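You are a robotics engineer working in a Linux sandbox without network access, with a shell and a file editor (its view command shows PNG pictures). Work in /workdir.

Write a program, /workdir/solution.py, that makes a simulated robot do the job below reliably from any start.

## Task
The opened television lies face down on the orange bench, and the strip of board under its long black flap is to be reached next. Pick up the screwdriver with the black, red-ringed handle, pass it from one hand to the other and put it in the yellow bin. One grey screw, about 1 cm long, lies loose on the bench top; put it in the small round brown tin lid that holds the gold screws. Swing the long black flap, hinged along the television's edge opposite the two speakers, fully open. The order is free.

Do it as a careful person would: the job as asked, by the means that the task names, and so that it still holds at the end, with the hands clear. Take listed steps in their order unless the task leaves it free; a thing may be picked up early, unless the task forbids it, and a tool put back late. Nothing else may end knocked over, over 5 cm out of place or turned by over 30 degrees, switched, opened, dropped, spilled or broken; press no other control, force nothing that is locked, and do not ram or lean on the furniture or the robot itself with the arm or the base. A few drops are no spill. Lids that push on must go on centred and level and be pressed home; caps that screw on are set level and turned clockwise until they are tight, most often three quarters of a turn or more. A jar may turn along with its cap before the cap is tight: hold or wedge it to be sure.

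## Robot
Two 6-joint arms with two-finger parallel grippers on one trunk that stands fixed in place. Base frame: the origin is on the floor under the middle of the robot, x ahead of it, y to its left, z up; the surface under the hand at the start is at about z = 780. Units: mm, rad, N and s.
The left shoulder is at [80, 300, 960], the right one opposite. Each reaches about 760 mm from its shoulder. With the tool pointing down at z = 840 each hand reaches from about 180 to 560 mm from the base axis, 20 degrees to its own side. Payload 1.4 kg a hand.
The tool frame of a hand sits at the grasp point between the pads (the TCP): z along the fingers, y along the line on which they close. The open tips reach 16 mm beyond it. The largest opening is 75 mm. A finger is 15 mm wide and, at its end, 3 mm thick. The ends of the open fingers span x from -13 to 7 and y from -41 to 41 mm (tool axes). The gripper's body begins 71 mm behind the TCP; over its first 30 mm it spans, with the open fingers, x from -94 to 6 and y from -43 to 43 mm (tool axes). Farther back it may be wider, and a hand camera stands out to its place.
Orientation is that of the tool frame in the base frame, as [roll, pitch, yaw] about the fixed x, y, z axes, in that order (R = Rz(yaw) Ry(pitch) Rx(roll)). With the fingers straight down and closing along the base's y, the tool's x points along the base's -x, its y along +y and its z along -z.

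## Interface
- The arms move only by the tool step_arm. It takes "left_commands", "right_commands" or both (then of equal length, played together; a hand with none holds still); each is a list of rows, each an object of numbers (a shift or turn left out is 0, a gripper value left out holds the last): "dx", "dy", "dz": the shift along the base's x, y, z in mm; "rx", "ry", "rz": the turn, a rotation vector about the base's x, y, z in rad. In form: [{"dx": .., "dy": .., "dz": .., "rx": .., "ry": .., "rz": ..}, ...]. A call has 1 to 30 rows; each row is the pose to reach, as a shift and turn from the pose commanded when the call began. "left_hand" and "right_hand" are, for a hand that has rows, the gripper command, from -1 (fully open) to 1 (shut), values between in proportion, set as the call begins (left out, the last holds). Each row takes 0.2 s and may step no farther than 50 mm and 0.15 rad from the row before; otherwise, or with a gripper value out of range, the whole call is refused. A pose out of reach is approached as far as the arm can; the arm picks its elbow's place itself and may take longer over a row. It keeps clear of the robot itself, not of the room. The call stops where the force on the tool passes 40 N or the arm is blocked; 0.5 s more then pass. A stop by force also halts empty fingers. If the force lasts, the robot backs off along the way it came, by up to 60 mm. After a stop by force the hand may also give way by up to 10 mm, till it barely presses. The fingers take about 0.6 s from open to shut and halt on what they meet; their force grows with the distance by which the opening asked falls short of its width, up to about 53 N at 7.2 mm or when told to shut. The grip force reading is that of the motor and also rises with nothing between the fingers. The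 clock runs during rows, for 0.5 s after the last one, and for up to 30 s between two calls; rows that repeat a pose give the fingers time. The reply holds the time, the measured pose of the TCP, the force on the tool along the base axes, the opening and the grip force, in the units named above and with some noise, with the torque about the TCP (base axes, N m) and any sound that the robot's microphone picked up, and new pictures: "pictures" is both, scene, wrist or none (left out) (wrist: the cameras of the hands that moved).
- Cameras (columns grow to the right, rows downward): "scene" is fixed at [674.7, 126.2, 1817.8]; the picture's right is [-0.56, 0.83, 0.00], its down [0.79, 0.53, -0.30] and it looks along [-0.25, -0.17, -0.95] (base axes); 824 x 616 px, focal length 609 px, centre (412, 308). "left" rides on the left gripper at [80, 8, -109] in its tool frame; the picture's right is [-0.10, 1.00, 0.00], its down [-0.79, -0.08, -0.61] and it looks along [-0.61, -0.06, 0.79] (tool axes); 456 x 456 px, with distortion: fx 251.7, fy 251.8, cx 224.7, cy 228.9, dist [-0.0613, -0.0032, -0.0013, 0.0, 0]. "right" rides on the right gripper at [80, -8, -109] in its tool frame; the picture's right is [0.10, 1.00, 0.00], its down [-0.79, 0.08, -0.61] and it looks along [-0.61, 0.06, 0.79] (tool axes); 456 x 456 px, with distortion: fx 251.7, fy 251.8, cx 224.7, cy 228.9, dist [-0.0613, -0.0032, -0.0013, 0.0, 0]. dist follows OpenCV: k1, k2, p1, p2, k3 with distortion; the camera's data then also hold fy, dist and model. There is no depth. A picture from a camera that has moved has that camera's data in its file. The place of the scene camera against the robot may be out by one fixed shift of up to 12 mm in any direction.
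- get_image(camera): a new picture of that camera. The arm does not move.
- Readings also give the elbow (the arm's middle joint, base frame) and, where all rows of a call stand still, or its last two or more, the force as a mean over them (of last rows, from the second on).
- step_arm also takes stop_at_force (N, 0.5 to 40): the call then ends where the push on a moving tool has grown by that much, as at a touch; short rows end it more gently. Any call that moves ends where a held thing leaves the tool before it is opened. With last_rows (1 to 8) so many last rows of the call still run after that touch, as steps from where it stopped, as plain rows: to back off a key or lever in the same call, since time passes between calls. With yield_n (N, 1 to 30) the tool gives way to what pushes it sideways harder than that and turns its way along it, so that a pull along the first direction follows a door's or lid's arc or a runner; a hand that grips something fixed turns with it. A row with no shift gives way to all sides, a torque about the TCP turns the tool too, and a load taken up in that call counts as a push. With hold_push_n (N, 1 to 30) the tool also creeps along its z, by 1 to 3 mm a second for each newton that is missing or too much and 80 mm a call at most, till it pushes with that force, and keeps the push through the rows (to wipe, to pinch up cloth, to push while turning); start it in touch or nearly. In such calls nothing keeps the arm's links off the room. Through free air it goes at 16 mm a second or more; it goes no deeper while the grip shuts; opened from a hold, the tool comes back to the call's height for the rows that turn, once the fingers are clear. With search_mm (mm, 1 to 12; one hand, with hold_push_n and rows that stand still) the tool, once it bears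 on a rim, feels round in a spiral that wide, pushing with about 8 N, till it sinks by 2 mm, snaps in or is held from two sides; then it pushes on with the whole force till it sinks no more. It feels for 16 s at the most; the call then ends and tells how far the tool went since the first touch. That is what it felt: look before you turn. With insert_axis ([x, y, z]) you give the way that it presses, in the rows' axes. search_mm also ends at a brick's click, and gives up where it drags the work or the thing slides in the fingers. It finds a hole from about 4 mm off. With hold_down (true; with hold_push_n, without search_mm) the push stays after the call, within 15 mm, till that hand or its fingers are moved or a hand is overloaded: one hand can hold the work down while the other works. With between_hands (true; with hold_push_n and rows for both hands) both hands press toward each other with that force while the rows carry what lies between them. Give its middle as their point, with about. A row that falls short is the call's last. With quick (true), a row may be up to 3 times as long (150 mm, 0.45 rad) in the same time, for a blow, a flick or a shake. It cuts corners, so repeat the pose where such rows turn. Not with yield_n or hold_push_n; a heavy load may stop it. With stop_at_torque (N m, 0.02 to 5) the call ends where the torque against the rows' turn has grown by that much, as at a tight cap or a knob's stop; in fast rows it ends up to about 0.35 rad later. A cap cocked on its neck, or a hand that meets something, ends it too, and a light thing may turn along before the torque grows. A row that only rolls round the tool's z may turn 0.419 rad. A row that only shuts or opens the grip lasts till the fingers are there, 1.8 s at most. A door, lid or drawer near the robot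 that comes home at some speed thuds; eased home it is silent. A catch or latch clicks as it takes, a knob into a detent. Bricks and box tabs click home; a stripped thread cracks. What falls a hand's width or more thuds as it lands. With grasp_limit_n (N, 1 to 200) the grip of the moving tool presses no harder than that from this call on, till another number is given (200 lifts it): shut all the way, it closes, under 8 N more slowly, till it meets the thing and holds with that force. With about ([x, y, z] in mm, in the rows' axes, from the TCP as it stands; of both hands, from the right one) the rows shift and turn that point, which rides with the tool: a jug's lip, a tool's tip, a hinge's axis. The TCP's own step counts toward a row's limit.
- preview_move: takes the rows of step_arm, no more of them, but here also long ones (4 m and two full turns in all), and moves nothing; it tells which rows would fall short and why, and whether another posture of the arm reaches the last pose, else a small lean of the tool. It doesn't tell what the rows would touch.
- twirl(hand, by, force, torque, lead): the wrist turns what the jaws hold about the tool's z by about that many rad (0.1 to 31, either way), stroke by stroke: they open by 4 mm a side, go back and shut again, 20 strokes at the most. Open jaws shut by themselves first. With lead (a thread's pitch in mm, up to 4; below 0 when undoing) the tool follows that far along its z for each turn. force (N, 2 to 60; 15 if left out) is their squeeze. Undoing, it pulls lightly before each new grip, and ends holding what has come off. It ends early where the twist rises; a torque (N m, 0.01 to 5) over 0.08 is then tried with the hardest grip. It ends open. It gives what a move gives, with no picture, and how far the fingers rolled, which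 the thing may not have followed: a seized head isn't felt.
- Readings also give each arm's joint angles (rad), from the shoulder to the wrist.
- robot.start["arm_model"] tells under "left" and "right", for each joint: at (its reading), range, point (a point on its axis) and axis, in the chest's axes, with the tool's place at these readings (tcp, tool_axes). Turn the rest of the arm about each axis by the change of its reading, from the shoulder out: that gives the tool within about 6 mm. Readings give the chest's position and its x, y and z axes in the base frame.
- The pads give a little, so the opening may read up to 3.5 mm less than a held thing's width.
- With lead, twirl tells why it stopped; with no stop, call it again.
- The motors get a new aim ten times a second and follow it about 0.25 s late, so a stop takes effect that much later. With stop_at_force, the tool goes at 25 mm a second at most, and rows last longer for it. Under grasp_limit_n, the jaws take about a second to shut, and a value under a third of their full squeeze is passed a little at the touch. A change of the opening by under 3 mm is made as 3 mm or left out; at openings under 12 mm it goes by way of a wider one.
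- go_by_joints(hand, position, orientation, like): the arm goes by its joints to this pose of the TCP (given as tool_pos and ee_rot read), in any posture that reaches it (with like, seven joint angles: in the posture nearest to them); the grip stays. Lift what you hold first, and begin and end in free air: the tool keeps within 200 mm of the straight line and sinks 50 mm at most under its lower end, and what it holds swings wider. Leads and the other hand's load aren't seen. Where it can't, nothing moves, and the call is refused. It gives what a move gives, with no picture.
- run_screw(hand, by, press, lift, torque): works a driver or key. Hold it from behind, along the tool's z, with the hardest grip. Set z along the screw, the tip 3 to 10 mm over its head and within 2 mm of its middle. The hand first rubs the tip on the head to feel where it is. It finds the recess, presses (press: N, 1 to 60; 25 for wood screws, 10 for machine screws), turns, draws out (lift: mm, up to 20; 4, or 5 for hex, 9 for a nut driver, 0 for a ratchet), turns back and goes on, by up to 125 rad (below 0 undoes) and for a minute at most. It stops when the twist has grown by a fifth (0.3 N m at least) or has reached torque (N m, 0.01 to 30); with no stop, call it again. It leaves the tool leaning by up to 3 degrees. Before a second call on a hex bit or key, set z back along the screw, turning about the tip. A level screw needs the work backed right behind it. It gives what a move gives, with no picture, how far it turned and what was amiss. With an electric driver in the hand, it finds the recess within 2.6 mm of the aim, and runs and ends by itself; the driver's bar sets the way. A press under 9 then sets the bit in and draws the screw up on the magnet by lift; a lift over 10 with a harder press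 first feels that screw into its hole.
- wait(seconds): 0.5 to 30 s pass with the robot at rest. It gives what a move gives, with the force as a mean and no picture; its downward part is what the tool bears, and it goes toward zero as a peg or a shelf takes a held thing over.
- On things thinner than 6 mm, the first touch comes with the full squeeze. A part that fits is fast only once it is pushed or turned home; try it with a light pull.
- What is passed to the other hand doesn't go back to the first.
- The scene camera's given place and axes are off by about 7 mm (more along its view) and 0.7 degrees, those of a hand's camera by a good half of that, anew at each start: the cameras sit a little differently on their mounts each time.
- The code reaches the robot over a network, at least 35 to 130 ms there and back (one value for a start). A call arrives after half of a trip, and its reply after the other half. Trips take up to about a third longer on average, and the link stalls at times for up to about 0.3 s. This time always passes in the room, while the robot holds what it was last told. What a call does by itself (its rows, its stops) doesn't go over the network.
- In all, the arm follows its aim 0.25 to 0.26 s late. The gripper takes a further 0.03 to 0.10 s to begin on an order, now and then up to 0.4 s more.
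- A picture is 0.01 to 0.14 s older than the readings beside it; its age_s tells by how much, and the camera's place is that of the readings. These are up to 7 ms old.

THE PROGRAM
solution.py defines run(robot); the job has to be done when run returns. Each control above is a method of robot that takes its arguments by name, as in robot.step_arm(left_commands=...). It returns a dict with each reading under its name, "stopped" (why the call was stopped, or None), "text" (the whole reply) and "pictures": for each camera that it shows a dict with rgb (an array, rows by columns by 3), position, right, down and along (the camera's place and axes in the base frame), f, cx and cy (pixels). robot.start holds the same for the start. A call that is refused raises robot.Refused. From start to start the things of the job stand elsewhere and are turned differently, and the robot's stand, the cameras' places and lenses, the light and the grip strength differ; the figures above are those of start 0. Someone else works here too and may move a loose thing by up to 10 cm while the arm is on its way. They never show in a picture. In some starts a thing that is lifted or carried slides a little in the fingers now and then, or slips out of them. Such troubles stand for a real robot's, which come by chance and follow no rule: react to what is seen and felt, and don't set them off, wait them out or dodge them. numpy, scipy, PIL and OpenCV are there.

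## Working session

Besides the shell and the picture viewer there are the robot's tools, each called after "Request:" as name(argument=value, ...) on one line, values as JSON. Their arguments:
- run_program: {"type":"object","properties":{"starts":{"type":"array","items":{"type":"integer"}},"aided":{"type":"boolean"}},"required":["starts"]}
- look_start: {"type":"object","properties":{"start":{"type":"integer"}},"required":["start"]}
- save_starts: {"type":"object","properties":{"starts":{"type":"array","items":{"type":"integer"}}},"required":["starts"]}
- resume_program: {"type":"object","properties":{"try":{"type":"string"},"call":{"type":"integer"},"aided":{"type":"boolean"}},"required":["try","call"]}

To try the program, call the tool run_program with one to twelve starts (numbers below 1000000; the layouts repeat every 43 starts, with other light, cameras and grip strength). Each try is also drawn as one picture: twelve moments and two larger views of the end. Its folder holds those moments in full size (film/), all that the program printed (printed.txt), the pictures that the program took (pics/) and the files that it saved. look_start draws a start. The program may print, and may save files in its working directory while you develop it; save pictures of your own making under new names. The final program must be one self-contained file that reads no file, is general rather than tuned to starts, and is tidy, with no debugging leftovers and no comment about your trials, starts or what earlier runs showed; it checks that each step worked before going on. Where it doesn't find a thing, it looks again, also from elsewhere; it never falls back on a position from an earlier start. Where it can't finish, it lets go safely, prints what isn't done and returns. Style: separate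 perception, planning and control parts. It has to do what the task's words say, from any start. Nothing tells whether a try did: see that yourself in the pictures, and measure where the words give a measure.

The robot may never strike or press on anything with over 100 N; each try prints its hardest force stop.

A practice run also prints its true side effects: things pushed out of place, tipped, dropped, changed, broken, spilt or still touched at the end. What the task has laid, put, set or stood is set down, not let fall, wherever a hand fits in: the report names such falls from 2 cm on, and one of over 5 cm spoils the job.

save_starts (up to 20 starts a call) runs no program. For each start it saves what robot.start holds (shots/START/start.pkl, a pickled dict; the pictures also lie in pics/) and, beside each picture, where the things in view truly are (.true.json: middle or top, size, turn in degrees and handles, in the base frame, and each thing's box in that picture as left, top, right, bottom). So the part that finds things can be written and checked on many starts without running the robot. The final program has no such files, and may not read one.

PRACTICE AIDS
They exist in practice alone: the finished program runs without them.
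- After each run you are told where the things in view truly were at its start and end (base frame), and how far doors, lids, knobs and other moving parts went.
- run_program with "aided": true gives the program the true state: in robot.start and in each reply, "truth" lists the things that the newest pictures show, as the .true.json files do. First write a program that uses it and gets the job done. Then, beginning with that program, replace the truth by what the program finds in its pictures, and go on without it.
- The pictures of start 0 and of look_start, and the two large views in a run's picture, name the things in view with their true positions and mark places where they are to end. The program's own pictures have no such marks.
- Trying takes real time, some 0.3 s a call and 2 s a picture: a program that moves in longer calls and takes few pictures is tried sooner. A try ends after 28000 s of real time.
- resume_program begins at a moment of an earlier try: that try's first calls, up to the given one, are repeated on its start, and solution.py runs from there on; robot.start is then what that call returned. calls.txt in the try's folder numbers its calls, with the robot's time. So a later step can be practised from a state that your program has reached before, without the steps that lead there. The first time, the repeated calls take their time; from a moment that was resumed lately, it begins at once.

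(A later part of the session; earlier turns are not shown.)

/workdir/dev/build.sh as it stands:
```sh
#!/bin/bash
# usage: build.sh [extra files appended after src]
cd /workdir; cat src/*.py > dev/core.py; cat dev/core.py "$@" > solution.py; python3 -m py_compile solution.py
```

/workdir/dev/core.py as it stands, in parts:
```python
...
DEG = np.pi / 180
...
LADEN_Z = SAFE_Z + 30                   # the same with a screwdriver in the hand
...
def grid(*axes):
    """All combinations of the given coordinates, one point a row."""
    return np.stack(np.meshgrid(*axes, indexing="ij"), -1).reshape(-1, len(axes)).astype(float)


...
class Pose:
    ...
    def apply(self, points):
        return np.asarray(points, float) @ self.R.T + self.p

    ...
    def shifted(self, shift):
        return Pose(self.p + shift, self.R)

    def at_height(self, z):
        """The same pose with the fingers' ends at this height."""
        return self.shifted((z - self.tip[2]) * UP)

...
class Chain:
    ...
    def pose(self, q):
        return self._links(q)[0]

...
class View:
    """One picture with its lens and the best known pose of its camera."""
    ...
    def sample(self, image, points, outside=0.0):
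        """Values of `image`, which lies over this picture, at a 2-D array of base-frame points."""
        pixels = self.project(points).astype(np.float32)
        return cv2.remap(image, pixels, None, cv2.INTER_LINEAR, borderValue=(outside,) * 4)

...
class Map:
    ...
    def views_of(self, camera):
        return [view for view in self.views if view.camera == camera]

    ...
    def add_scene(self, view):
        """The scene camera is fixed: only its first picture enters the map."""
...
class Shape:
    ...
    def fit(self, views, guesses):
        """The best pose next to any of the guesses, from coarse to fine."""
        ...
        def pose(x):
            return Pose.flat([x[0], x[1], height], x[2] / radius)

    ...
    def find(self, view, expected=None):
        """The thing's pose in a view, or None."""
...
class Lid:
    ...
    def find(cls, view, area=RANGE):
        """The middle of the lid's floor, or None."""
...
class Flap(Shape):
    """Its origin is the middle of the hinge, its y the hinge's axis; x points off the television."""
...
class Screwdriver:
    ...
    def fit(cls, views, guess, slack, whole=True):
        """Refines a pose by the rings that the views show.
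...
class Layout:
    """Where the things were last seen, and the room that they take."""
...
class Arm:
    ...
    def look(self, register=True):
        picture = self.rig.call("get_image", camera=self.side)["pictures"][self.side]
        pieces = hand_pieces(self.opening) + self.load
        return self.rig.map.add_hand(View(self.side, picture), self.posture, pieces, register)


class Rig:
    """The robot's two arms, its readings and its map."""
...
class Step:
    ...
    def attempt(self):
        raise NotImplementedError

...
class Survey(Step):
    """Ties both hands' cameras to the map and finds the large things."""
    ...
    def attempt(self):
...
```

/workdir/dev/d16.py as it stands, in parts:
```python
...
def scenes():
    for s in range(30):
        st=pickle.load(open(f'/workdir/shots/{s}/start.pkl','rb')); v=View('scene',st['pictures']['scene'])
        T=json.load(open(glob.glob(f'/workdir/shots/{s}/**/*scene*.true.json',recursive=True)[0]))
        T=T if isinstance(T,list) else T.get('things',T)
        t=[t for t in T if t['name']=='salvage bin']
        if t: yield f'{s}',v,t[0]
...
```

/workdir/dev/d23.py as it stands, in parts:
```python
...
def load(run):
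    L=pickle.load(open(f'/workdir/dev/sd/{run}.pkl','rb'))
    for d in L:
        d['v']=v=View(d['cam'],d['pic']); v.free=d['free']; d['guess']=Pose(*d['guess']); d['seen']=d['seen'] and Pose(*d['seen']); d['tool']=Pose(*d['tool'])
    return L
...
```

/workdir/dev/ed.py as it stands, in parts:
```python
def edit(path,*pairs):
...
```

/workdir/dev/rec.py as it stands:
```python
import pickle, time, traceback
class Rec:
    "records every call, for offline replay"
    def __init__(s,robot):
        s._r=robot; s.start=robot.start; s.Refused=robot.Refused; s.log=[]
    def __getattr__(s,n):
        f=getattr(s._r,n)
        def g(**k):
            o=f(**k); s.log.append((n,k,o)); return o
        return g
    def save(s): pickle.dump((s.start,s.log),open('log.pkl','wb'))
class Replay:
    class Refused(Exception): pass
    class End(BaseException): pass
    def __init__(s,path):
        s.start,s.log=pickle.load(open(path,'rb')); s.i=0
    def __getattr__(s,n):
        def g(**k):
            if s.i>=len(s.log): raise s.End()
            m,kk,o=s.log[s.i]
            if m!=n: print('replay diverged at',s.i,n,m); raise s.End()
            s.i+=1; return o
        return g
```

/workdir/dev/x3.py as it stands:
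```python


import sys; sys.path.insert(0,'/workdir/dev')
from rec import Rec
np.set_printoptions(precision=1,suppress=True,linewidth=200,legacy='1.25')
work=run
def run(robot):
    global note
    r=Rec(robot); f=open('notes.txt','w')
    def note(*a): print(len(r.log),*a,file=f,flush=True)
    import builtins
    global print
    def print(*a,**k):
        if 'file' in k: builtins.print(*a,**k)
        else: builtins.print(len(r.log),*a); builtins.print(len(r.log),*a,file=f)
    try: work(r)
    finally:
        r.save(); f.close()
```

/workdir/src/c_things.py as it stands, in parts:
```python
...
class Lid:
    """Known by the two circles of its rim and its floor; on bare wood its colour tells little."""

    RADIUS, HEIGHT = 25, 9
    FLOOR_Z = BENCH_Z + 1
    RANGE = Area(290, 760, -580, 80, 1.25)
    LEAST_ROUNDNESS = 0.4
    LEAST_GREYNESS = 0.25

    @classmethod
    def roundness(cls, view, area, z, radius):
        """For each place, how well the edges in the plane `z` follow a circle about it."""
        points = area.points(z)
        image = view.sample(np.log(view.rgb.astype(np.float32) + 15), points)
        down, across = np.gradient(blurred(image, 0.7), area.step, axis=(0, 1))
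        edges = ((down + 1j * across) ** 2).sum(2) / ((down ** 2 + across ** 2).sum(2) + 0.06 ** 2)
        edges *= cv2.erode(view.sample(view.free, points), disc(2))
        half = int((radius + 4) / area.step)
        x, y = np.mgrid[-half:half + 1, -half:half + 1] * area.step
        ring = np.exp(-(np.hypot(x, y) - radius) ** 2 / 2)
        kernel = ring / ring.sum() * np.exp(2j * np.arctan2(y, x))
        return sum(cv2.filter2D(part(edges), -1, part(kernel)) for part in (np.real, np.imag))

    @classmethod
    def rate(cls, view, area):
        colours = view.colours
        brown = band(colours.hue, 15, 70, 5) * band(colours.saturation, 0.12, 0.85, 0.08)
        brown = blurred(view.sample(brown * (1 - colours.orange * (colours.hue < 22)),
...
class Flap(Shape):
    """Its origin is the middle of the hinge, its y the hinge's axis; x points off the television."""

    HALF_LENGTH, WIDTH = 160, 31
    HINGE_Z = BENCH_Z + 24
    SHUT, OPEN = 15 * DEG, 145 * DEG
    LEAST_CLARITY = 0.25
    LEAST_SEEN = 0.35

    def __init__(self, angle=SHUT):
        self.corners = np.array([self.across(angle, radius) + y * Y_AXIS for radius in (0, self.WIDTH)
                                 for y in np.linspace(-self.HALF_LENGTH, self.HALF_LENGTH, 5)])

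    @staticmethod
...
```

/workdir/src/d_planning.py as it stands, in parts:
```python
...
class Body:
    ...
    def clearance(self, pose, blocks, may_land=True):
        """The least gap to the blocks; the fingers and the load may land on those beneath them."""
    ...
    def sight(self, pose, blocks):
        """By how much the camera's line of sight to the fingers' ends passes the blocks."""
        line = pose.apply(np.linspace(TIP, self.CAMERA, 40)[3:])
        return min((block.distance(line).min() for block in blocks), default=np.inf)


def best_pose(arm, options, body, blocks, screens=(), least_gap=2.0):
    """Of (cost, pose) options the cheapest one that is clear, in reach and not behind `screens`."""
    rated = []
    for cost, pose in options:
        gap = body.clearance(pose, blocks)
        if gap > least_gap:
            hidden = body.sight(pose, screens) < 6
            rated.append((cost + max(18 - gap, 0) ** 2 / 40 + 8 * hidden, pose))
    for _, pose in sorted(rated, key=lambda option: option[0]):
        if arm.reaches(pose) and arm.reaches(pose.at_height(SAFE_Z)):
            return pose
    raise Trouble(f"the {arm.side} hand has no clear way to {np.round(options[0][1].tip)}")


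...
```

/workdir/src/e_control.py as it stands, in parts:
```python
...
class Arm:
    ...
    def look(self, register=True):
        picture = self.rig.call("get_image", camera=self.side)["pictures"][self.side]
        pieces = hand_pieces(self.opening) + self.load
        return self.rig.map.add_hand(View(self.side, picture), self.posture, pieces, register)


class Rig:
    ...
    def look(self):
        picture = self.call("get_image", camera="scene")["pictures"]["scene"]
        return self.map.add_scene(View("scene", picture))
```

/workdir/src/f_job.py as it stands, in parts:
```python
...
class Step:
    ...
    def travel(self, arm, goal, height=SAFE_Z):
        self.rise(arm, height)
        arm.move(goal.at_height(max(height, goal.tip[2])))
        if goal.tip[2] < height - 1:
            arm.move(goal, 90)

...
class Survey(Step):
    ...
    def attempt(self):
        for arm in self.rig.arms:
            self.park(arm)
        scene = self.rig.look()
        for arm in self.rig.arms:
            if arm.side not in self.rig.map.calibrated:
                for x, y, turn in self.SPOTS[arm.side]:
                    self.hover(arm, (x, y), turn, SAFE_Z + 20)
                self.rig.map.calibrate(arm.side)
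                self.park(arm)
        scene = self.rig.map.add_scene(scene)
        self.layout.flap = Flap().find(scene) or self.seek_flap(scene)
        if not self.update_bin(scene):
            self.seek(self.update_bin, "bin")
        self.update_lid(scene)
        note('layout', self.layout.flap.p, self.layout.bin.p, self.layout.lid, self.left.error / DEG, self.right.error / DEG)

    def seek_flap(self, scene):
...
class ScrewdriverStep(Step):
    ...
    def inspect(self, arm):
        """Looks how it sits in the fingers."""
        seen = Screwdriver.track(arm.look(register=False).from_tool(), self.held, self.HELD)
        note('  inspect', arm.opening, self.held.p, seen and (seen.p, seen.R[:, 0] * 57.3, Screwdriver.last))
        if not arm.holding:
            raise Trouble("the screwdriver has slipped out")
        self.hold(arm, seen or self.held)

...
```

```bash
cd /workdir; sed -n 301,600p src/f_job.py
```

```text
            self.pick(arm, pose)
        if self.left.holding and self.held.R[0, 0] < 0:
            self.let_go(self.left)
            raise Trouble("the screwdriver had to be turned round")
        if self.left.holding:
            self.hand_over()
        self.park(self.left)
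        self.put()
        pose = self.spot(self.right.look())
        if pose is None or not self.is_in_bin(pose):
            raise Trouble("the screwdriver is not seen in the bin")

    def is_in_bin(self, pose):
        note('lies', self.layout.bin.local(pose.apply([[0, 0, 0], [Screwdriver.LENGTH, 0, 0]])).ravel())
        return self.layout.in_bin(pose.apply([[5, 0, 0], [Screwdriver.HANDLE, 0, 0]])).all()

    def spot(self, view):
        """Its pose, if this view shows it lying on the television or on the bench."""
        for floor in (Layout.TELEVISION_TOP, BENCH_Z):
            pose = Screwdriver.find(view, floor + Screwdriver.RADIUS)
            if pose is not None:
                middle = pose.apply(self.WAIST * X_AXIS)
                ray = middle - view.pose.p
                rise = self.layout.floor_at(middle) + Screwdriver.RADIUS - middle[2]
                return pose.shifted(ray * rise / ray[2])
        return None

    def locate(self, arm):
        """Its pose as the hand's camera sees it."""
        for other in self.rig.arms:
            self.park(other)
        scene = self.rig.look()
        self.update_bin(scene)
        self.update_lid(scene)
        rough = self.spot(scene)
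        points = [rough.apply(self.WAIST * X_AXIS) + 20 * X_AXIS] if rough else []
        points += [self.layout.flap.apply([across, -220, 0]) for across in (-220, -110)]
        if arm is self.right:
            points += [self.layout.bin.p] + self.bench_row(100) + self.bench_row(230)[::-1]
        for point in points:
            pose = self.spot(self.hover(arm, point, self.fresh_angle()))
            if pose is not None:
                return pose
        raise Trouble("the screwdriver is nowhere to be seen")

    def hold(self, arm, held):
        self.held = held
        arm.load = [held.apply(piece) for piece in Screwdriver.PIECES]

    def clasp(self, arm, pose):
        """Shuts the fingers on the handle, which comes to lie midway between them."""
        held = arm.pose.inverse() @ pose
        arm.grip(0)
        note('  clasp', held.p, arm.opening)
        if not Screwdriver.THINNEST < arm.opening < 2.5 * Screwdriver.RADIUS:
            arm.grip(self.TAKING)
            raise Trouble("the fingers missed the screwdriver's handle")
        self.hold(arm, Screwdriver.pose(held.p * [1, 0, 1], held.R[:, 0] * [1, 0, 1]))

    def inspect(self, arm):
        """Looks how it sits in the fingers."""
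        seen = Screwdriver.track(arm.look(register=False).from_tool(), self.held, self.HELD)
        note('  inspect', arm.opening, self.held.p, seen and (seen.p, seen.R[:, 0] * 57.3, Screwdriver.last))
        if not arm.holding:
            raise Trouble("the screwdriver has slipped out")
        self.hold(arm, seen or self.held)

    def pick(self, arm, pose):
        stations = {1: self.NECK, -1: self.WAIST} if self.passed else {1: self.BUTT, -1: self.NECK}
        grasp = best_pose(arm, handle_options(arm, pose, stations), Body(self.OPENING),
                          self.layout.blocks())
        note('sd', pose.p, pose.yaw / DEG, 'grasp', grasp.tip, grasp.R[:, 2], grasp.yaw / DEG)
        arm.grip(self.OPENING)
        self.travel(arm, grasp.at_height(SAFE_Z))
        views = []
        for rise in (35, 10):
            views.append(arm.look())
            seen = Screwdriver.track(views[-1], pose, self.LYING)
            if seen is None or np.linalg.norm(seen.p - pose.p) > self.MOVED:
                raise Trouble("the screwdriver is not where it was seen")
            seen = Screwdriver.fit(views, seen, self.LYING)
            note('  seen', seen.p, seen.yaw / DEG, seen.R[2, 0] / DEG)
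            grasp, pose = seen @ pose.inverse() @ grasp, seen
            arm.move(grasp.shifted(rise * UP), 60)
        arm.creep(grasp.tip, -UP, 3)
        note('  at', arm.pose.tip - grasp.tip)
        if arm.pose.tip[2] > grasp.tip[2] + 4:
            raise Trouble("the fingers did not get down beside the screwdriver")
        self.clasp(arm, pose)
        arm.move(arm.pose.shifted(30 * UP), 50)
        self.inspect(arm)

    def hand_over(self):
        giver, taker = self.left, self.right
        if not taker.holding:
            plan = Handover.plan(giver, taker, self.layout, self.held, self.NECK)
            height = travel_height(Body(giver.opening, giver.load), giver.pose, plan.giver,
                                   self.layout.blocks(), plan.giver.tip[2])
            note('handover', plan.giver.tip, plan.giver.R[:, 2], plan.taker_axes[:, 2], height)
            self.travel(giver, plan.giver, height)
            self.inspect(giver)
            try:
                self.take(self.NECK, plan.taker_axes)
            except Trouble:
                self.back_off(taker, 60)
                self.park(taker)
                raise
        self.passed = True
        giver.grip(self.OPENING)
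        self.back_off(giver, 60)

    def take(self, station, axes):
        giver, taker = self.left, self.right
        offered = giver.pose @ self.held
        depth = 10 + 3 * min(self.failures, 2)
        taker.grip(self.TAKING)
        self.travel(taker, handle_grasp(offered, station, axes, -55))
        for beyond in (-18, depth, depth):
            pose = Screwdriver.track(taker.look(register=False), offered, self.OFFERED)
            note('  offered', offered.p, pose and (pose.p - offered.p, pose.R[:, 0] * 57.3, Screwdriver.last))
            if pose is None or not giver.holding:
                raise Trouble("the right hand does not see the screwdriver in the left")
            taker.settle(handle_grasp(pose, station, axes, beyond), 2.5)
        self.clasp(taker, pose)

    def plan_release(self):
        arm, layout = self.right, self.layout
        body = Body(self.RELEASE, arm.load)
        release = best_pose(arm, bin_options(arm, layout.bin, self.held, body), body, layout.blocks())
        note('release', release.tip, release.R[:, 2], release.yaw / DEG, body.clearance(release, layout.blocks()))
        return release, max(BENCH_Z + Bin.HEIGHT + 20 - body.lowest(release.R), arm.pose.tip[2])

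    def get_over_bin(self):
        """Follows the bin till the hand's camera sees it where it is expected."""
        arm, layout = self.right, self.layout
        self.update_bin(self.rig.look())
        for _ in range(3):
            release, height = self.plan_release()
            self.travel(arm, release.at_height(height), height)
            self.inspect(arm)
            expected, views = layout.bin, [arm.look(), self.rig.look()]
            sighting = Bin().fit(views, [expected] + Bin().all_guesses(views))
            note('bin', expected.p, expected.yaw / DEG, sighting.pose.p, sighting.pose.yaw / DEG, sighting.clarity, sighting.seen)
            if sighting.clarity < Bin.LEAST_CLARITY:
                self.seek(self.update_bin, "bin")
                continue
            layout.bin = sighting.pose
            if np.linalg.norm(layout.bin.p - expected.p) < self.MOVED:
                return
        raise Trouble("the bin is not where it was seen")

    def put(self):
        arm = self.right
        self.inspect(arm)
        self.get_over_bin()
        release, height = self.plan_release()
        arm.move(release.at_height(height), 60)
        arm.move(release.shifted(12 * UP), 60)
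        arm.touch_down(24)
        note('set down', arm.pose.tip - release.tip, (arm.pose @ self.held).p)
        if not arm.holding or arm.pose.tip[2] > release.tip[2] + 15:
            raise Trouble("the screwdriver did not get down into the bin")
        arm.grip(self.RELEASE)
        self.rise(arm)

    def resting_pose(self, arm):
        body = Body(self.OPENING, arm.load)
        options = resting_options(arm, self.layout.free_spots(), self.held, body)
        return best_pose(arm, options, body, self.layout.blocks())


class FlapStep(Step):
    """The left hand lies on its side; its lower fingertip slips under the flap and sweeps it round."""

    UNDONE = "the flap is not fully open"
    ATTEMPTS = 4
    OPENING = 24
    STATION = 50                        # along the hinge, clear of the ribbon cable
    RADIUS = 22
    BACK = Layout.TELEVISION_TOP - Flap.HINGE_Z
    ENTRIES = (7.5, 6.0, 9.0, 7.5)      # heights over the television's back, one for each attempt

    def __init__(self, rig, layout):
        super().__init__(rig, layout)
        self.arm = self.left
        self.level = 0.0                # how much higher the television is than it was seen
        self.touched = False

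    def attempt(self):
        if not self.touched:
            self.locate()
        self.feel_level()
        try:
            self.slip_under()
            self.sweep()
        finally:
            self.back_off(self.arm, 30)
            self.rise(self.arm)
        if not Flap.is_open([self.hover(self.arm, self.layout.flap.apply([15, 0, 0]))], self.layout.flap):
            raise Trouble("the flap is not seen open")

    def locate(self):
        for arm in self.rig.arms:
            self.park(arm)
        scene = self.rig.look()
        rough = Flap().find(scene, self.layout.flap) or self.layout.flap
        views = [self.hover(self.arm, rough.apply([-30, along, 0])) for along in (-90, 110)]
        sighting = Flap().fit(views + [scene], [rough])
        note('flap', self.layout.flap.p, rough.p, '->', sighting.pose.p, sighting.pose.yaw / DEG, sighting.clarity, sighting.seen)
        self.layout.flap = sighting.pose

    def hook(self, across, height):
        """The tool pose with the lower fingertip at this place beside the hinge."""
        flap = self.layout.flap
        axes = hand_axes(flap.yaw - 90 * DEG, 0, 45 * DEG)
        fingertip = flap.apply([across, self.STATION, height + self.level])
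        return Pose.of_tip(fingertip + axes[:, 1] * (self.OPENING / 2 + 1.2), axes)

    def fingertip(self):
        """Where the lower fingertip is, in the flap's axes, from its place on the hinge."""
        return (self.arm.pose.tip - self.hook(0, 0).tip) @ self.layout.flap.R

    def feel_level(self):
        arm = self.arm
        arm.grip(self.OPENING)
        self.travel(arm, self.hook(-58, self.BACK + 30))
        arm.look()
        arm.move(self.hook(-58, self.BACK + 12), 40)
        if not arm.touch_down(22):
            raise Trouble("the finger did not find the television's back")
        arm.look()
        excess = self.fingertip()[2] - 1 - self.BACK
        note('level', excess, self.fingertip())
        if abs(excess) > 6:
            raise Trouble("the finger stopped short of the television's back")
        self.level += excess

    def slip_under(self):
        arm, outward = self.arm, self.layout.flap.R[:, 0]
        height = self.BACK + self.ENTRIES[self.failures]
        arm.move(self.hook(-54, height), 40)
        arm.creep(self.hook(-40, height).tip, outward, 4)
        arm.look()
        note('in', self.fingertip(), arm.force)
        if not arm.creep(self.hook(-self.RADIUS, height).tip, outward, 3):
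            raise Trouble("the finger did not get under the flap")

    def sweep(self):
        """Goes round the hinge, then straight down till the flap's stop holds the finger back."""
        self.touched, angle, stalls, track = True, -np.inf, 0, []
        for _ in range(40):
            x, _, z = now = self.fingertip()
            before, angle = angle, np.arctan2(z, -x)
            stalls = stalls + 1 if angle - before < 2 * DEG else 0
            track.append(f"{angle / DEG:.0f}/{np.hypot(x, z):.0f}")
            if angle > Flap.OPEN - 11 * DEG and stalls >= 2:
                note('arc', *track)
                return
            if angle > Flap.OPEN + 33 * DEG or stalls > 7:
                break
            ahead = Flap.across(angle + 13 * DEG, self.RADIUS + 3 * ramp(angle / DEG, 50, 110))
            if angle < 120 * DEG:
                self.arm.nudge(self.layout.flap.R @ (ahead - now))
            else:
                stalls += not succeeds(self.arm.nudge, -3 * UP)
        note('arc', *track)
        raise Trouble("the finger did not meet the flap's stop")



def run(robot):
    rig, layout = Rig(robot), Layout()
    survey = Survey(rig, layout)
    undone = [survey]
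    if survey.run():
        steps = [kind(rig, layout) for kind in (ScrewStep, ScrewdriverStep, FlapStep)]
        undone = [step for step in steps if not step.run()]
    for arm in rig.arms:
        succeeds(survey.park, arm)
    for step in undone:
        print(f"Not done: {step.UNDONE}.")
    if not undone:
        print("Done.")
```

```bash
cd /workdir; ls runs | tail -40; cat dev/d22.py; cat dev/d26.py; cat dev/summ.sh; cat dev/ed.py; df -h /workdir | tail -1; grep -h "flap \|layout" runs/02[01]*/notes.txt | grep -v "flap seen"
```

```text
009_start2
010_start2
011_start2
012_start2
013_start2
014_start3
015_start1
015_start25
015_start6
015_start8
016_start25
017_start6
018_start0
018_start1
018_start21
018_start26
018_start7
018_start9
019_start0
019_start10
019_start11
019_start16
019_start24
019_start5
020_start12
020_start17
020_start23
020_start27
020_start45
020_start47
020_start56
020_start57
021_start45
021_start56
021_start58
021_start61
021_start62
021_start63
021_start65
021_start71
"replays a run and keeps the screwdriver views"
import sys,pickle,glob,importlib.util; sys.path.insert(0,'/workdir/dev')
from rec import Replay
import numpy as np
for run in sys.argv[1:]:
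    src=open(f'/workdir/runs/{run}/solution.py').read().split("\nimport sys; sys.path")[0]
    import types; m=types.ModuleType('old'); sys.modules['old']=m; exec(src,m.__dict__); m.note=lambda *a:None; m.print=lambda *a:None
    r=Replay(f'/workdir/runs/{run}/log.pkl'); out=[]; orig=m.Screwdriver.track.__func__
    def track(cls,view,guess,slack):
        s=orig(cls,view,guess,slack); pic=dict(r.log[r.i-1][2]['pictures'][view.camera])
        pic.update(position=view.pose.p,right=view.pose.R[:,0],down=view.pose.R[:,1],along=view.pose.R[:,2])
        op=[o for n,k,o in r.log[:r.i] if 't' in o][-1][view.camera+'_opening']
        out.append(dict(i=r.i,cam=view.camera,pic=pic,free=view.free,tool=(view.tool.p,view.tool.R),guess=(guess.p,guess.R),slack=slack,seen=s and (s.p,s.R),opening=op)); return s
    m.Screwdriver.track=classmethod(track)
    def stop(self): raise r.End()
    m.FlapStep.attempt=stop
    try: m.run(r)
    except r.End: pass
    pickle.dump(out,open(f'/workdir/dev/sd/{run}.pkl','wb')); print(run,len(out),flush=True)
"replays a run; least clearance of hand+load on every long move, against bin walls and television"
import sys,pickle,types; sys.path.insert(0,'/workdir/dev')
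from rec import Replay
import numpy as np
np.set_printoptions(precision=0,suppress=True,linewidth=200,legacy='1.25')
for run in sys.argv[1:]:
    src=open(f'/workdir/runs/{run}/solution.py').read().split("\nimport sys; sys.path")[0]
    m=types.ModuleType('old'); sys.modules['old']=m; exec(src,m.__dict__); m.note=lambda *a:None; m.print=lambda *a,**k:None
    r=Replay(f'/workdir/runs/{run}/log.pkl'); L=[]; i0=m.Layout.__init__; f0=m.Arm._follow
    def init(s): i0(s); L.append(s)
    m.Layout.__init__=init
    def follow(s,corners,speed,learn):
        lay=L[0]
        if speed>100 and lay.bin is not None:
            b=m.Body(s.opening,s.load); e=s.error; P=[s.chain.pose(q+e) for q in corners]
            g=[b.clearance(p,lay.blocks(),False) for p in P]; k=int(np.argmin(g))
            if g[k]<19:
                pts=P[k].apply(b.points); j=np.min([bl.distance(pts)-b.doubt for bl in lay.blocks()],0).argmin()
                print(run,r.i+1,s.side,f'gap {g[k]:.0f} at {k}/{len(g)-1} tip',P[k].tip,'part',b.points[j])
        return f0(s,corners,speed,learn)
    m.Arm._follow=follow
    try: m.run(r)
    except r.End: pass
#!/bin/bash
# summ.sh NNN : the lines that matter
for d in /workdir/runs/$1_start*; do echo "== $(basename $d)"; cat $d/notes.txt $d/*/notes.txt 2>/dev/null | grep -h "${3:-Trouble\| specks\| grey\| lies\| bin \|Done\|Not done\|Error}" | cut -c1-${2:-130}; done
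def edit(path,*pairs):
    path='/workdir/src/'+path if '/' not in path else path
    s=open(path).read()
    for a,b in pairs:
        if isinstance(a,tuple):
            i=s.index(a[0]); j=s.index(a[1],i+1) if a[1] else len(s); s=s[:i]+b+s[j:]
        else:
            assert s.count(a)==1,(a,s.count(a))
            s=s.replace(a,b)
    open(path,'w').write(s)
/dev/vda        252G  6.0G   76G   8% /
23 layout [616.7 259.3 804. ] [ 457.7 -448.5  780. ] [ 378.9 -194.6  781. ] [ 1.6 -0.2 -0.4 -2.3  1.7 -2.8] [-1.7  0.1 -0.1  0.4 -1.9  1.6]
138 flap [616.7 259.3 804. ] [610.1 256.1 804. ] -> [609.6 256.5 804. ] 3.994733680036147 0.6778465 0.79166657
24 layout [655.8 301.9 804. ] [ 481.5 -360.   780. ] [ 568.6 -186.3  781. ] [ 1.2 -0.1 -0.2 -0.4  0.2  0.4] [-0.2  0.2 -0.2  2.3  2.3 -2.7]
140 flap [655.8 301.9 804. ] [654.3 303.1 804. ] -> [652.1 304.5 804. ] 4.749021996851759 0.52340615 0.59375
23 layout [709.2 309.7 804. ] [ 539.6 -386.   780. ] [ 586.7 -138.8  781. ] [-0.4 -0.1  0.1 -1.  -2.1  0.8] [-0.2  0.1 -0.2 -0.4  0.5  1. ]
138 flap [709.2 309.7 804. ] [711.1 313.4 804. ] -> [707.  312.5 804. ] 4.783826114123142 0.3878235 0.65624994
25 layout [685.7 264.  804. ] [ 542.4 -350.7  780. ] [ 475.6 -180.1  781. ] [-0.   0.3 -0.1  3.6 -0.5 -2.5] [0.5 0.2 0.  3.7 1.1 1.4]
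135 flap [685.7 264.  804. ] [689.8 263.8 804. ] -> [688.3 265.9 804. ] 5.160516846368605 0.6041095 0.99999994
24 layout [649.7 264.1 804. ] [ 479.9 -414.2  780. ] [ 529.4 -253.2  781. ] [-0.1  0.2 -0.1  0.9 -0.3  1.4] [ 0.4  0.2 -0.1  0.4  0.2  0.7]
163 flap [649.7 264.1 804. ] [650.4 263.8 804. ] -> [646.5 264.1 804. ] 5.262205134233738 0.51143 0.770833
25 layout [640.3 257.  804. ] [ 447.4 -373.7  780. ] [ 461.1 -260.6  781. ] [ 0.1  0.1  0.1  2.3 -1.4  1.9] [-0.9  0.1  0.3  4.4  0.5  0.7]
133 flap [640.3 257.  804. ] [643.4 258.7 804. ] -> [641.5 258.6 804. ] 4.862893414395276 0.5362297 0.79166657
23 layout [646.9 270.  804. ] [ 475.2 -328.2  780. ] [ 458.6 -176.9  781. ] [-0.3  0.1 -0.1  2.8  0.4 -0.9] [ 0.5  0.1 -0.   1.9  0.4 -0.2]
23 layout [644.4 269.5 804. ] [ 492.7 -360.6  780. ] [ 558.6 -215.7  781. ] [ 0.3  0.3 -0.3  2.8  1.1 -2.9] [1.1 0.1 0.  1.4 1.9 0.2]
144 flap [644.4 269.5 804. ] [641.7 271.9 804. ] -> [639.2 271.9 804. ] 5.817870561457063 0.5650784 0.7604167
23 layout [656.8 266.1 804. ] [ 488.  -415.7  780. ] [ 537.4 -253.2  781. ] [-0.2  0.  -0.3  0.2 -0.2  1.4] [ 0.3 -0.1 -0.1 -0.2  0.6  0.3]
135 flap [656.8 266.1 804. ] [650.2 264.6 804. ] -> [647.2 264.7 804. ] 5.116528789624021 0.5681895 0.770833
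23 layout [647.8 271.1 804. ] [ 476.5 -328.4  780. ] [ 459.9 -176.9  781. ] [-0.3  0.1 -0.1  2.7  0.4 -0.9] [ 0.5 -0.   0.   1.7  0.2 -0.2]
139 flap [647.8 271.1 804. ] [644.8 271.5 804. ] -> [639.8 271.2 804. ] 5.3857261323720484 0.6349101 0.79166657
23 layout [649.8 220.3 804. ] [ 447.8 -443.7  780. ] [ 568.1 -241.3  781. ] [ 0.2  0.  -0.3  3.   0.8 -3.2] [ 1.1 -0.1  0.   2.2  3.1  5.2]
135 flap [649.8 220.3 804. ] [647.2 219.6 804. ] -> [640.9 221.6 804. ] 5.479468101259428 0.6873241 0.82291657
23 layout [663.5 200.1 804. ] [ 431.1 -458.5  780. ] [ 489.9 -293.9  781. ] [ 1.7 -0.3  0.2 -2.   0.7  3.9] [-0.2  0.4 -0.2  1.1  3.  -1.2]
147 flap [663.5 200.1 804. ] [666.6 200.6 804. ] -> [658.4 201.3 804. ] 4.312118245935964 0.6852463 0.8333333
24 layout [651.4 278.8 804. ] [ 505.8 -337.6  780. ] [ 561.1 -159.4  781. ] [ 0.5 -0.1  0.2  0.9 -0.1  1.4] [-0.8  0.3  0.2  2.5 -0.2  2.8]
118 flap [651.4 278.8 804. ] [650.8 286.4 804. ] -> [646.9 299.3 804. ] 5.085392473257282 0.44500023 0.46874985
23 layout [654.1 310.2 804. ] [ 495.5 -405.3  780. ] [ 553.6 -201.3  781. ] [-0.7 -0.1  0.2 -0.2 -3.2 -1.8] [-1.5  0.2  0.2  1.1 -2.8 -1.4]
135 flap [654.1 310.2 804. ] [653.8 312.4 804. ] -> [650.5 311.7 804. ] 5.07797789729451 0.49847436 0.5104166
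23 layout [650.7 259.7 804. ] [ 522.  -364.2  780. ] [ 449.9 -190.1  781. ] [ 1.  -0.2 -0.   1.8  1.1  1.5] [-0.9  0.6 -0.4  4.2  0.  -3.2]
134 flap [650.7 259.7 804. ] [648.9 259.7 804. ] -> [644.6 262.7 804. ] 4.438263965614588 0.62970614 0.770833
23 layout [653.4 262.4 804. ] [ 442.7 -323.9  780. ] [ 554.2 -287.6  781. ] [ 0.5 -0.1  0.   0.8  0.2 -0.3] [-0.  -0.   0.1  2.4  2.6  3. ]
147 flap [653.4 262.4 804. ] [649.3 265.5 804. ] -> [646.4 265.4 804. ] 5.173343571798379 0.53957 0.7499997
```

```bash
cd /workdir; cat > dev/d27.py <<'EOF'
"flap pose after the survey: scene only, against scene + left views"
import sys,pickle,types,glob,time; sys.path.insert(0,'/workdir/dev')
from rec import Replay
import numpy as np, re
np.set_printoptions(precision=0,suppress=True,linewidth=200,legacy='1.25')
import core as m
m.note=lambda *a:None
for run in sys.argv[1:]:
    r=Replay(f'/workdir/runs/{run}/log.pkl')
    rig,lay=m.Rig(r),m.Layout(); s=m.Survey(rig,lay)
    try: s.attempt()
    except r.End: print(run,'ended'); continue
    scene=rig.map.views_of('scene')[0]; views=rig.map.views_of('left')+[scene]
    t=time.time(); g=m.Flap().fit(views,[lay.flap]); t1=time.time()-t
    g2=m.Flap().fit(views,[lay.flap.shifted(lay.flap.R[:,1]*k) for k in (-30,-15,0,15,30)])
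    late=[l for l in open(f'/workdir/runs/{run}/notes.txt') if ' flap [' in l]
    print(run,lay.flap.p[:2],g.pose.p[:2],g2.pose.p[:2],f'{g2.pose.yaw/m.DEG:.1f} c{g2.clarity:.2f} s{g2.seen:.2f} {t1:.1f}s',late and late[0].split('->')[1][:26],flush=True)
EOF
dev/build.sh dev/x3.py; python3 dev/d27.py $(ls runs | grep "^02[01]")
```

```text
020_start12 [617. 259.] [616. 257.] [616. 257.] 4.3 c0.71 s0.70 0.2s  [609.6 256.5 804. ] 3.994
020_start17 [656. 302.] [654. 300.] [654. 300.] 4.5 c0.63 s0.56 0.2s  [652.1 304.5 804. ] 4.749
020_start23 [709. 310.] [705. 310.] [705. 310.] 3.5 c0.57 s0.48 0.1s  [707.  312.5 804. ] 4.783
020_start27 [686. 264.] [684. 264.] [684. 264.] 5.2 c0.56 s0.76 0.1s  [688.3 265.9 804. ] 5.160
020_start45 [650. 264.] [641. 263.] [641. 263.] 5.1 c0.57 s0.48 0.2s  [646.5 264.1 804. ] 5.262
020_start47 [640. 257.] [639. 257.] [639. 257.] 5.2 c0.66 s0.79 0.1s  [641.5 258.6 804. ] 4.862
020_start56 [647. 270.] [641. 269.] [641. 269.] 6.2 c0.70 s0.75 0.1s []
020_start57 [644. 269.] [639. 270.] [640. 268.] 5.7 c0.63 s0.76 0.3s  [639.2 271.9 804. ] 5.817
021_start45 [657. 266.] [653. 265.] [653. 265.] 5.7 c0.62 s0.77 0.2s  [647.2 264.7 804. ] 5.116
021_start56 [648. 271.] [642. 270.] [642. 270.] 6.5 c0.69 s0.75 0.1s  [639.8 271.2 804. ] 5.385
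021_start58 [650. 220.] [645. 219.] [646. 219.] 5.8 c0.72 s0.91 0.1s  [640.9 221.6 804. ] 5.479
021_start61 [663. 200.] [653. 200.] [653. 200.] 4.2 c0.63 s0.95 0.1s  [658.4 201.3 804. ] 4.312
021_start62 [651. 279.] [648. 285.] [652. 240.] 5.5 c0.56 s0.86 0.1s  [646.9 299.3 804. ] 5.085
021_start63 [654. 310.] [651. 309.] [651. 309.] 4.7 c0.68 s0.49 0.1s  [650.5 311.7 804. ] 5.077
021_start65 [651. 260.] [648. 258.] [648. 258.] 5.0 c0.69 s0.75 0.1s  [644.6 262.7 804. ] 4.438
021_start71 [653. 262.] [651. 259.] [651. 259.] 5.1 c0.68 s0.81 0.1s  [646.4 265.4 804. ] 5.173
```

```bash
cd /workdir; ls runs/021_start62 runs/021_start62/pics | head -40; cat dev/crop.py; python3 - <<'EOF'
import cv2,glob,numpy as np
f=sorted(glob.glob('runs/021_start62/pics/*.png'))[:12]; print(f)
sc=[x for x in f if 'scene' in x]; le=[x for x in f if 'left' in x]
a=cv2.imread(sc[-1]); L=[cv2.imread(x) for x in le[-4:]]
b=np.vstack([np.hstack(L[:2]),np.hstack(L[2:4])])
a=cv2.copyMakeBorder(a,0,b.shape[0]-a.shape[0],0,0,0)
cv2.imwrite('v/m.png',np.hstack([a,b]))
EOF
```

```text
runs/021_start62:
calls.txt
film
film.png
log.pkl
notes.txt
pics
printed.txt
solution.py

runs/021_start62/pics:
000_left.json
000_left.png
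000_right.json
000_right.png
000_scene.json
000_scene.png
006_scene.json
006_scene.png
008_left.json
008_left.png
011_left.json
011_left.png
013_left.json
013_left.png
016_left.json
016_left.png
021_right.json
021_right.png
024_right.json
024_right.png
027_right.json
027_right.png
029_right.json
029_right.png
034_right.json
034_right.png
036_right.json
036_right.png
039_right.json
import sys,glob,cv2,numpy as np
# crop.py run cam first last cols [x0 y0 w h scale]
run,cam,a,b,cols=sys.argv[1:6]; a,b,cols=int(a),int(b),int(cols)
x0,y0,w,h,k=map(float,sys.argv[6:11]) if len(sys.argv)>6 else (0,0,456,456,.7)
x0,y0,w,h=map(int,(x0,y0,w,h))
F=[f for f in sorted(glob.glob(f'/workdir/runs/{run}/pics/*_{cam}.png')) if a<=int(f.split('/')[-1][:3])<=b]
I=[]
for f in F:
    im=cv2.resize(cv2.imread(f)[y0:y0+h,x0:x0+w],None,fx=k,fy=k,interpolation=cv2.INTER_CUBIC if k>1 else cv2.INTER_AREA)
    cv2.putText(im,f.split('/')[-1][:-4],(3,14),0,.5,(255,255,255)); I.append(im)
cols=min(cols,len(I))
while len(I)%cols: I.append(I[0]*0)
cv2.imwrite('/workdir/v/m.png',np.vstack([np.hstack(I[i:i+cols]) for i in range(0,len(I),cols)])); print(len(F))
['runs/021_start62/pics/000_left.png', 'runs/021_start62/pics/000_right.png', 'runs/021_start62/pics/000_scene.png', 'runs/021_start62/pics/006_scene.png', 'runs/021_start62/pics/008_left.png', 'runs/021_start62/pics/011_left.png', 'runs/021_start62/pics/013_left.png', 'runs/021_start62/pics/016_left.png', 'runs/021_start62/pics/021_right.png', 'runs/021_start62/pics/024_right.png', 'runs/021_start62/pics/027_right.png', 'runs/021_start62/pics/029_right.png']
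```

View /workdir/v/m.png

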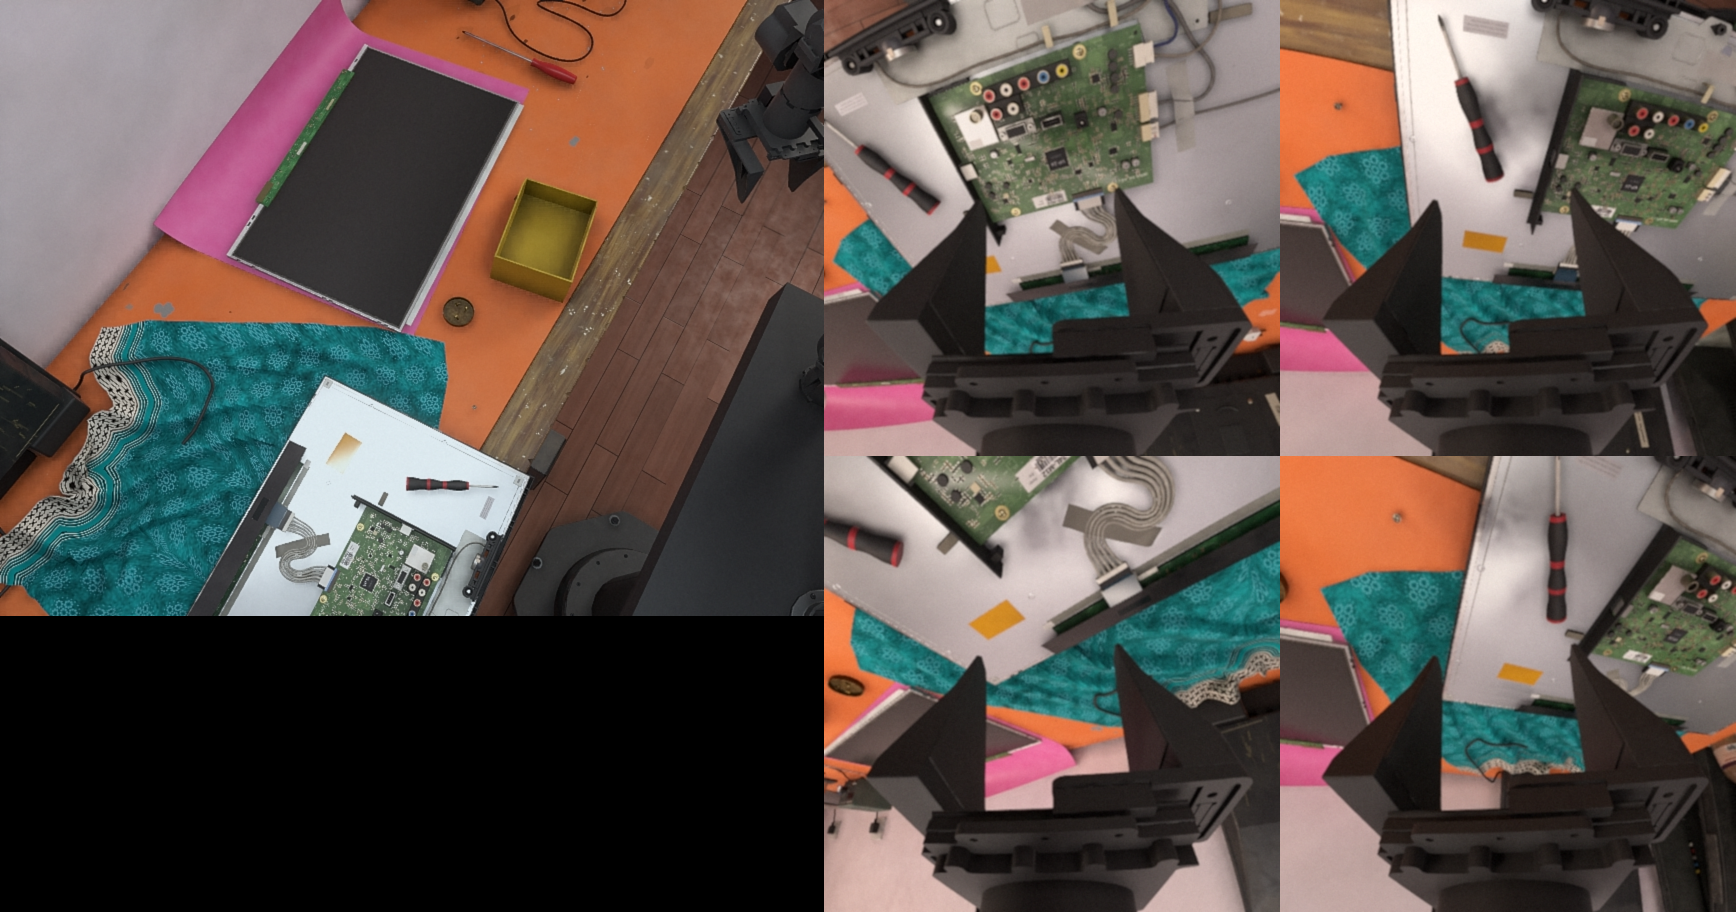

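```bash
cd /workdir; cat > dev/d28.py <<'EOF'
"along-hinge position from the television's side edge, on the saved starts"
import sys,pickle,glob,json; sys.path.insert(0,'/workdir/dev')
import numpy as np
from core import *
np.set_printoptions(precision=0,suppress=True,linewidth=200,legacy='1.25')
def edge(view,pose):
    shifts=np.arange(-70,71.0)
    points=pose.apply(grid(np.arange(-280,-20,4),shifts-276,[19-24])).reshape(-1,len(shifts),3)
    sat=view.sample(view.colours.saturation,points).mean(0)
    g=-ndimage.gaussian_filter1d(sat,2,order=1); k=g.argmax(); h=g.copy(); h[max(k-8,0):k+9]=0
    return shifts[k],g[k],h.max()
for d in sorted(glob.glob('/workdir/shots/*'),key=lambda s:int(s.split('/')[-1])):
    st=pickle.load(open(d+'/start.pkl','rb')); v=View('scene',st['pictures']['scene'])
    p=Flap().find(v)
    if p is None: print(d,'none'); continue
    print(d.split('/')[-1],p.p[:2],'%.1f'%(p.yaw/DEG),'%.0f %.3f %.3f'%edge(v,p))
for run in sorted(glob.glob('/workdir/runs/02[01]*')):
    st,log=pickle.load(open(run+'/log.pkl','rb')); pic=[o for n,k,o in log if n=='get_image' and k['camera']=='scene'][0]['pictures']['scene']
    v=View('scene',pic); p=Flap().find(v)
    print(run[-11:],p.p[:2],'%.1f'%(p.yaw/DEG),'%.0f %.3f %.3f'%edge(v,p))
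EOF
python3 dev/d28.py
```

```text
0 [598. 318.] 6.2 -1 0.085 0.004
1 [710. 210.] 5.3 4 0.085 0.004
2 [658. 284.] 5.2 1 0.086 0.008
3 [677. 260.] 4.7 0 0.074 0.006
/workdir/shots/4 none
5 [602. 223.] 4.9 5 0.082 0.004
6 [650. 256.] 4.2 1 0.068 0.006
7 [662. 285.] 5.0 3 0.088 0.004
8 [664. 233.] 4.7 1 0.075 0.005
9 [686. 305.] 5.1 5 0.086 0.004
10 [646. 316.] 5.1 4 0.074 0.005
11 [703. 312.] 5.7 5 0.073 0.006
12 [606. 253.] 5.7 4 0.069 0.007
13 [649. 259.] 4.9 9 0.098 0.009
14 [638. 263.] 5.4 5 0.075 0.008
15 [661. 210.] 5.1 4 0.097 0.006
16 [666. 327.] 5.7 3 0.090 0.008
17 [652. 316.] 5.0 3 0.092 0.007
18 [647. 209.] 6.1 2 0.084 0.003
19 [629. 319.] 5.4 1 0.090 0.010
20 [674. 329.] 5.2 2 0.082 0.005
21 [716. 305.] 5.5 3 0.084 0.006
22 [666. 253.] 5.5 1 0.083 0.003
23 [709. 349.] 5.5 -9 0.090 0.010
24 [637. 297.] 6.0 7 0.095 0.009
25 [595. 313.] 5.3 1 0.068 0.008
26 [612. 270.] 5.0 4 0.073 0.007
27 [699. 279.] 5.2 3 0.097 0.005
28 [663. 248.] 5.2 9 0.062 0.018
29 [667. 259.] 5.2 4 0.087 0.003
020_start12 [606. 254.] 5.7 2 0.068 0.007
020_start17 [652. 316.] 5.0 3 0.091 0.007
020_start23 [709. 349.] 5.5 -8 0.088 0.011
020_start27 [699. 280.] 5.2 2 0.097 0.004
020_start45 [646. 263.] 5.6 6 0.079 0.008
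020_start47 [644. 238.] 7.0 7 0.090 0.003
020_start56 [643. 282.] 6.0 2 0.092 0.005
020_start57 [660. 250.] 5.1 3 0.068 0.007
021_start45 [646. 263.] 5.7 6 0.079 0.008
021_start56 [643. 282.] 5.9 2 0.092 0.005
021_start58 [651. 214.] 6.0 3 0.085 0.009
021_start61 [654. 200.] 6.5 4 0.087 0.005
021_start62 [642. 326.] 4.9 4 0.072 0.005
021_start63 [627. 309.] 6.5 6 0.075 0.011
021_start65 [666. 263.] 5.4 5 0.084 0.010
021_start71 [637. 247.] 4.9 5 0.077 0.007
```

```bash
cd /workdir; python3 - <<'EOF'
import sys; sys.path.insert(0,'dev')
from ed import edit
edit('c_things.py',
("""    HALF_LENGTH, WIDTH = 160, 31
""","""    HALF_LENGTH, WIDTH = 160, 31
    SIDE = -273                 # the y of the television's right side
"""),
("""    @classmethod
    def is_open(cls, views, pose):""",'''    @classmethod
    def aligned(cls, view, pose):
        """The pose slid along the hinge till the television's grey side is where the view has it."""
        slides = np.arange(-70, 71)
        points = pose.apply(grid(np.arange(-280, -20, 4), cls.SIDE + slides, [-5]))
        colour = view.sample(view.colours.saturation, points.reshape(-1, len(slides), 3)).mean(0)
        fall = -ndimage.gaussian_filter1d(colour, 2, order=1)
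        return pose.shifted(pose.R[:, 1] * slides[fall.argmax()] * (fall.max() > 0.03))

    @classmethod
    def is_open(cls, views, pose):'''))
edit('d_planning.py',
(("def best_pose(","    for _, pose in sorted"),'''def best_pose(arm, options, body, blocks, screens=()):
    """Of (cost, pose) options the cheapest one that is clear, in reach and not behind `screens`.

    One that may graze a block is taken only where there is no other.
    """
    rated = []
    for cost, pose in options:
        gap = body.clearance(pose, blocks)
        if gap > -4:
            cost += max(18 - gap, 0) ** 2 / 40 + 100 * max(2 - gap, 0)
            rated.append((cost + 8 * (body.sight(pose, screens) < 6), pose))
'''))
edit('f_job.py',
("""        scene = self.rig.map.add_scene(scene)
        self.layout.flap = Flap().find(scene) or self.seek_flap(scene)
""","""        scene = self.rig.look()
        self.layout.flap = Flap.aligned(scene, Flap().find(scene) or self.seek_flap(scene))
"""),
("""        scene = self.rig.look()
        for arm in self.rig.arms:
            if arm.side not in""","""        self.rig.look()
        for arm in self.rig.arms:
            if arm.side not in"""),
("        self.layout.flap = sighting.pose\n","        self.layout.flap = Flap.aligned(scene, sighting.pose)\n"),
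("""            self.travel(arm, release.at_height(height), height)
            self.inspect(arm)""","""            self.travel(arm, release.at_height(height), max(height, LADEN_Z))
            self.inspect(arm)"""),
("""stop")



def run""","""stop")


def run"""))
EOF
dev/build.sh dev/x3.py; grep -h "grey in\|lid \[" runs/021_start56/notes.txt; cat dev/lidtop.py; python3 dev/lidtop.py 'runs/021_start56' 
```

```text
62 lid [ 457.4 -175.1  781. ] 0.6641808 4.4
64 lid [ 457.4 -175.1  781. ] 0.63994527 4.4
73 grey in lid 0.175
76 grey in lid 0.135
78 grey in lid 0.232
80 grey in lid 0.275
"top views of the lid before and after the release, with the greyness"
import sys,pickle,glob; sys.path.insert(0,'/workdir/dev')
import core
from core import *
rows=[]
for d in sorted(sum([glob.glob('/workdir/runs/'+a) for a in sys.argv[1:]],[])):
    s,log=pickle.load(open(d+'/log.pkl','rb')); A=[]; B=[]; z=999; op=75; last=None
    for n,k,o in log:
        if 'right_tool_pos' in o: z=o['right_tool_pos'][2]; op=o['right_opening']; last=o
        if n=='get_image' and k['camera']=='right' and z<925 and op<13.9:
            v=View('right',o['pictures']['right']); T=Pose(np.array(last['right_tool_pos']),Rotation.from_euler('xyz',last['right_ee_rot']).as_matrix())
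            v.free=1-v.outline([T.apply(p) for p in hand_pieces(op)+[grid([-8,8],[-4,4],[5,19])]*(op<8)],8)
            p=Lid.find(v)
            if p is None: continue
            g=Lid.greyness(v,p)
            im=v.sample(v.rgb,Area.around(p,30,.25).points(784))[:,:,::-1].astype(float); im=np.uint8(np.clip(im*90/np.median(im[60:180,60:180]),0,255))
            im=np.ascontiguousarray(cv2.resize(im,(200,200))); cv2.putText(im,f"{d.split('start')[1]} o{op:.0f} g{g:.2f}",(3,14),0,.45,(255,255,255)); (A if op<8 else B).append(im)
    if A: rows+= [A[0],B[-1] if B else A[0]*0]
while len(rows)%6: rows.append(rows[0]*0)
cv2.imwrite('/workdir/v/m.png',np.vstack([np.hstack(rows[i:i+6]) for i in range(0,len(rows),6)]))Traceback (most recent call last):
  File "/workdir/dev/lidtop.py", line 20, in <module>
    cv2.imwrite('/workdir/v/m.png',np.vstack([np.hstack(rows[i:i+6]) for i in range(0,len(rows),6)]))
                                   ~~~~~~~~~^^^^^^^^^^^^^^^^^^^^^^^^^^^^^^^^^^^^^^^^^^^^^^^^^^^^^^^^
    return _nx.concatenate(arrs, 0, dtype=dtype, casting=casting)
           ~~~~~~~~~~~~~~~^^^^^^^^^^^^^^^^^^^^^^^^^^^^^^^^^^^^^^^
ValueError: need at least one array to concatenate
```

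```bash
cd /workdir; python3 dev/crop.py 021_start56 right 62 84 4 60 60 340 300 1.25; sed -n 60,72p runs/021_start56/notes.txt | head -0; grep -n "" runs/021_start56/notes.txt | sed -n 3,16p | cut -c1-170
```

```text
3
3:40 grasp [ 511.1 -127.3  781.1] [ 0.2  0.1 -1. ] -159.06365050803416 31.654240344697463
4:45 aim [ 511.  -128.   832.4] [ 511.2 -126.9  785. ] 0.245
5:47 aim [ 511.6 -127.1  803.5] [ 511.6 -126.5  785. ] 0.211
6:55     held back [0.8 0.9 1.4 0.4 0.8 0.  0.1]
7:55 in tool [ 0.7 -0.  12.7] lowest 780.760397345148
8:57 opening 4.9
9:59 release [ 457.4 -175.1  789. ] [ 0.  0. -1.] -132.56555913571805 808.0
10:62 lid [ 457.4 -175.1  781. ] 0.6641808 4.4
11:64 lid [ 457.4 -175.1  781. ] 0.63994527 4.4
12:69 at [-0.6  0.3 -0.2]
13:73 grey in lid 0.175
14:76 grey in lid 0.135
15:78 grey in lid 0.232
16:78 Trouble: the screw is not seen in the lid
```

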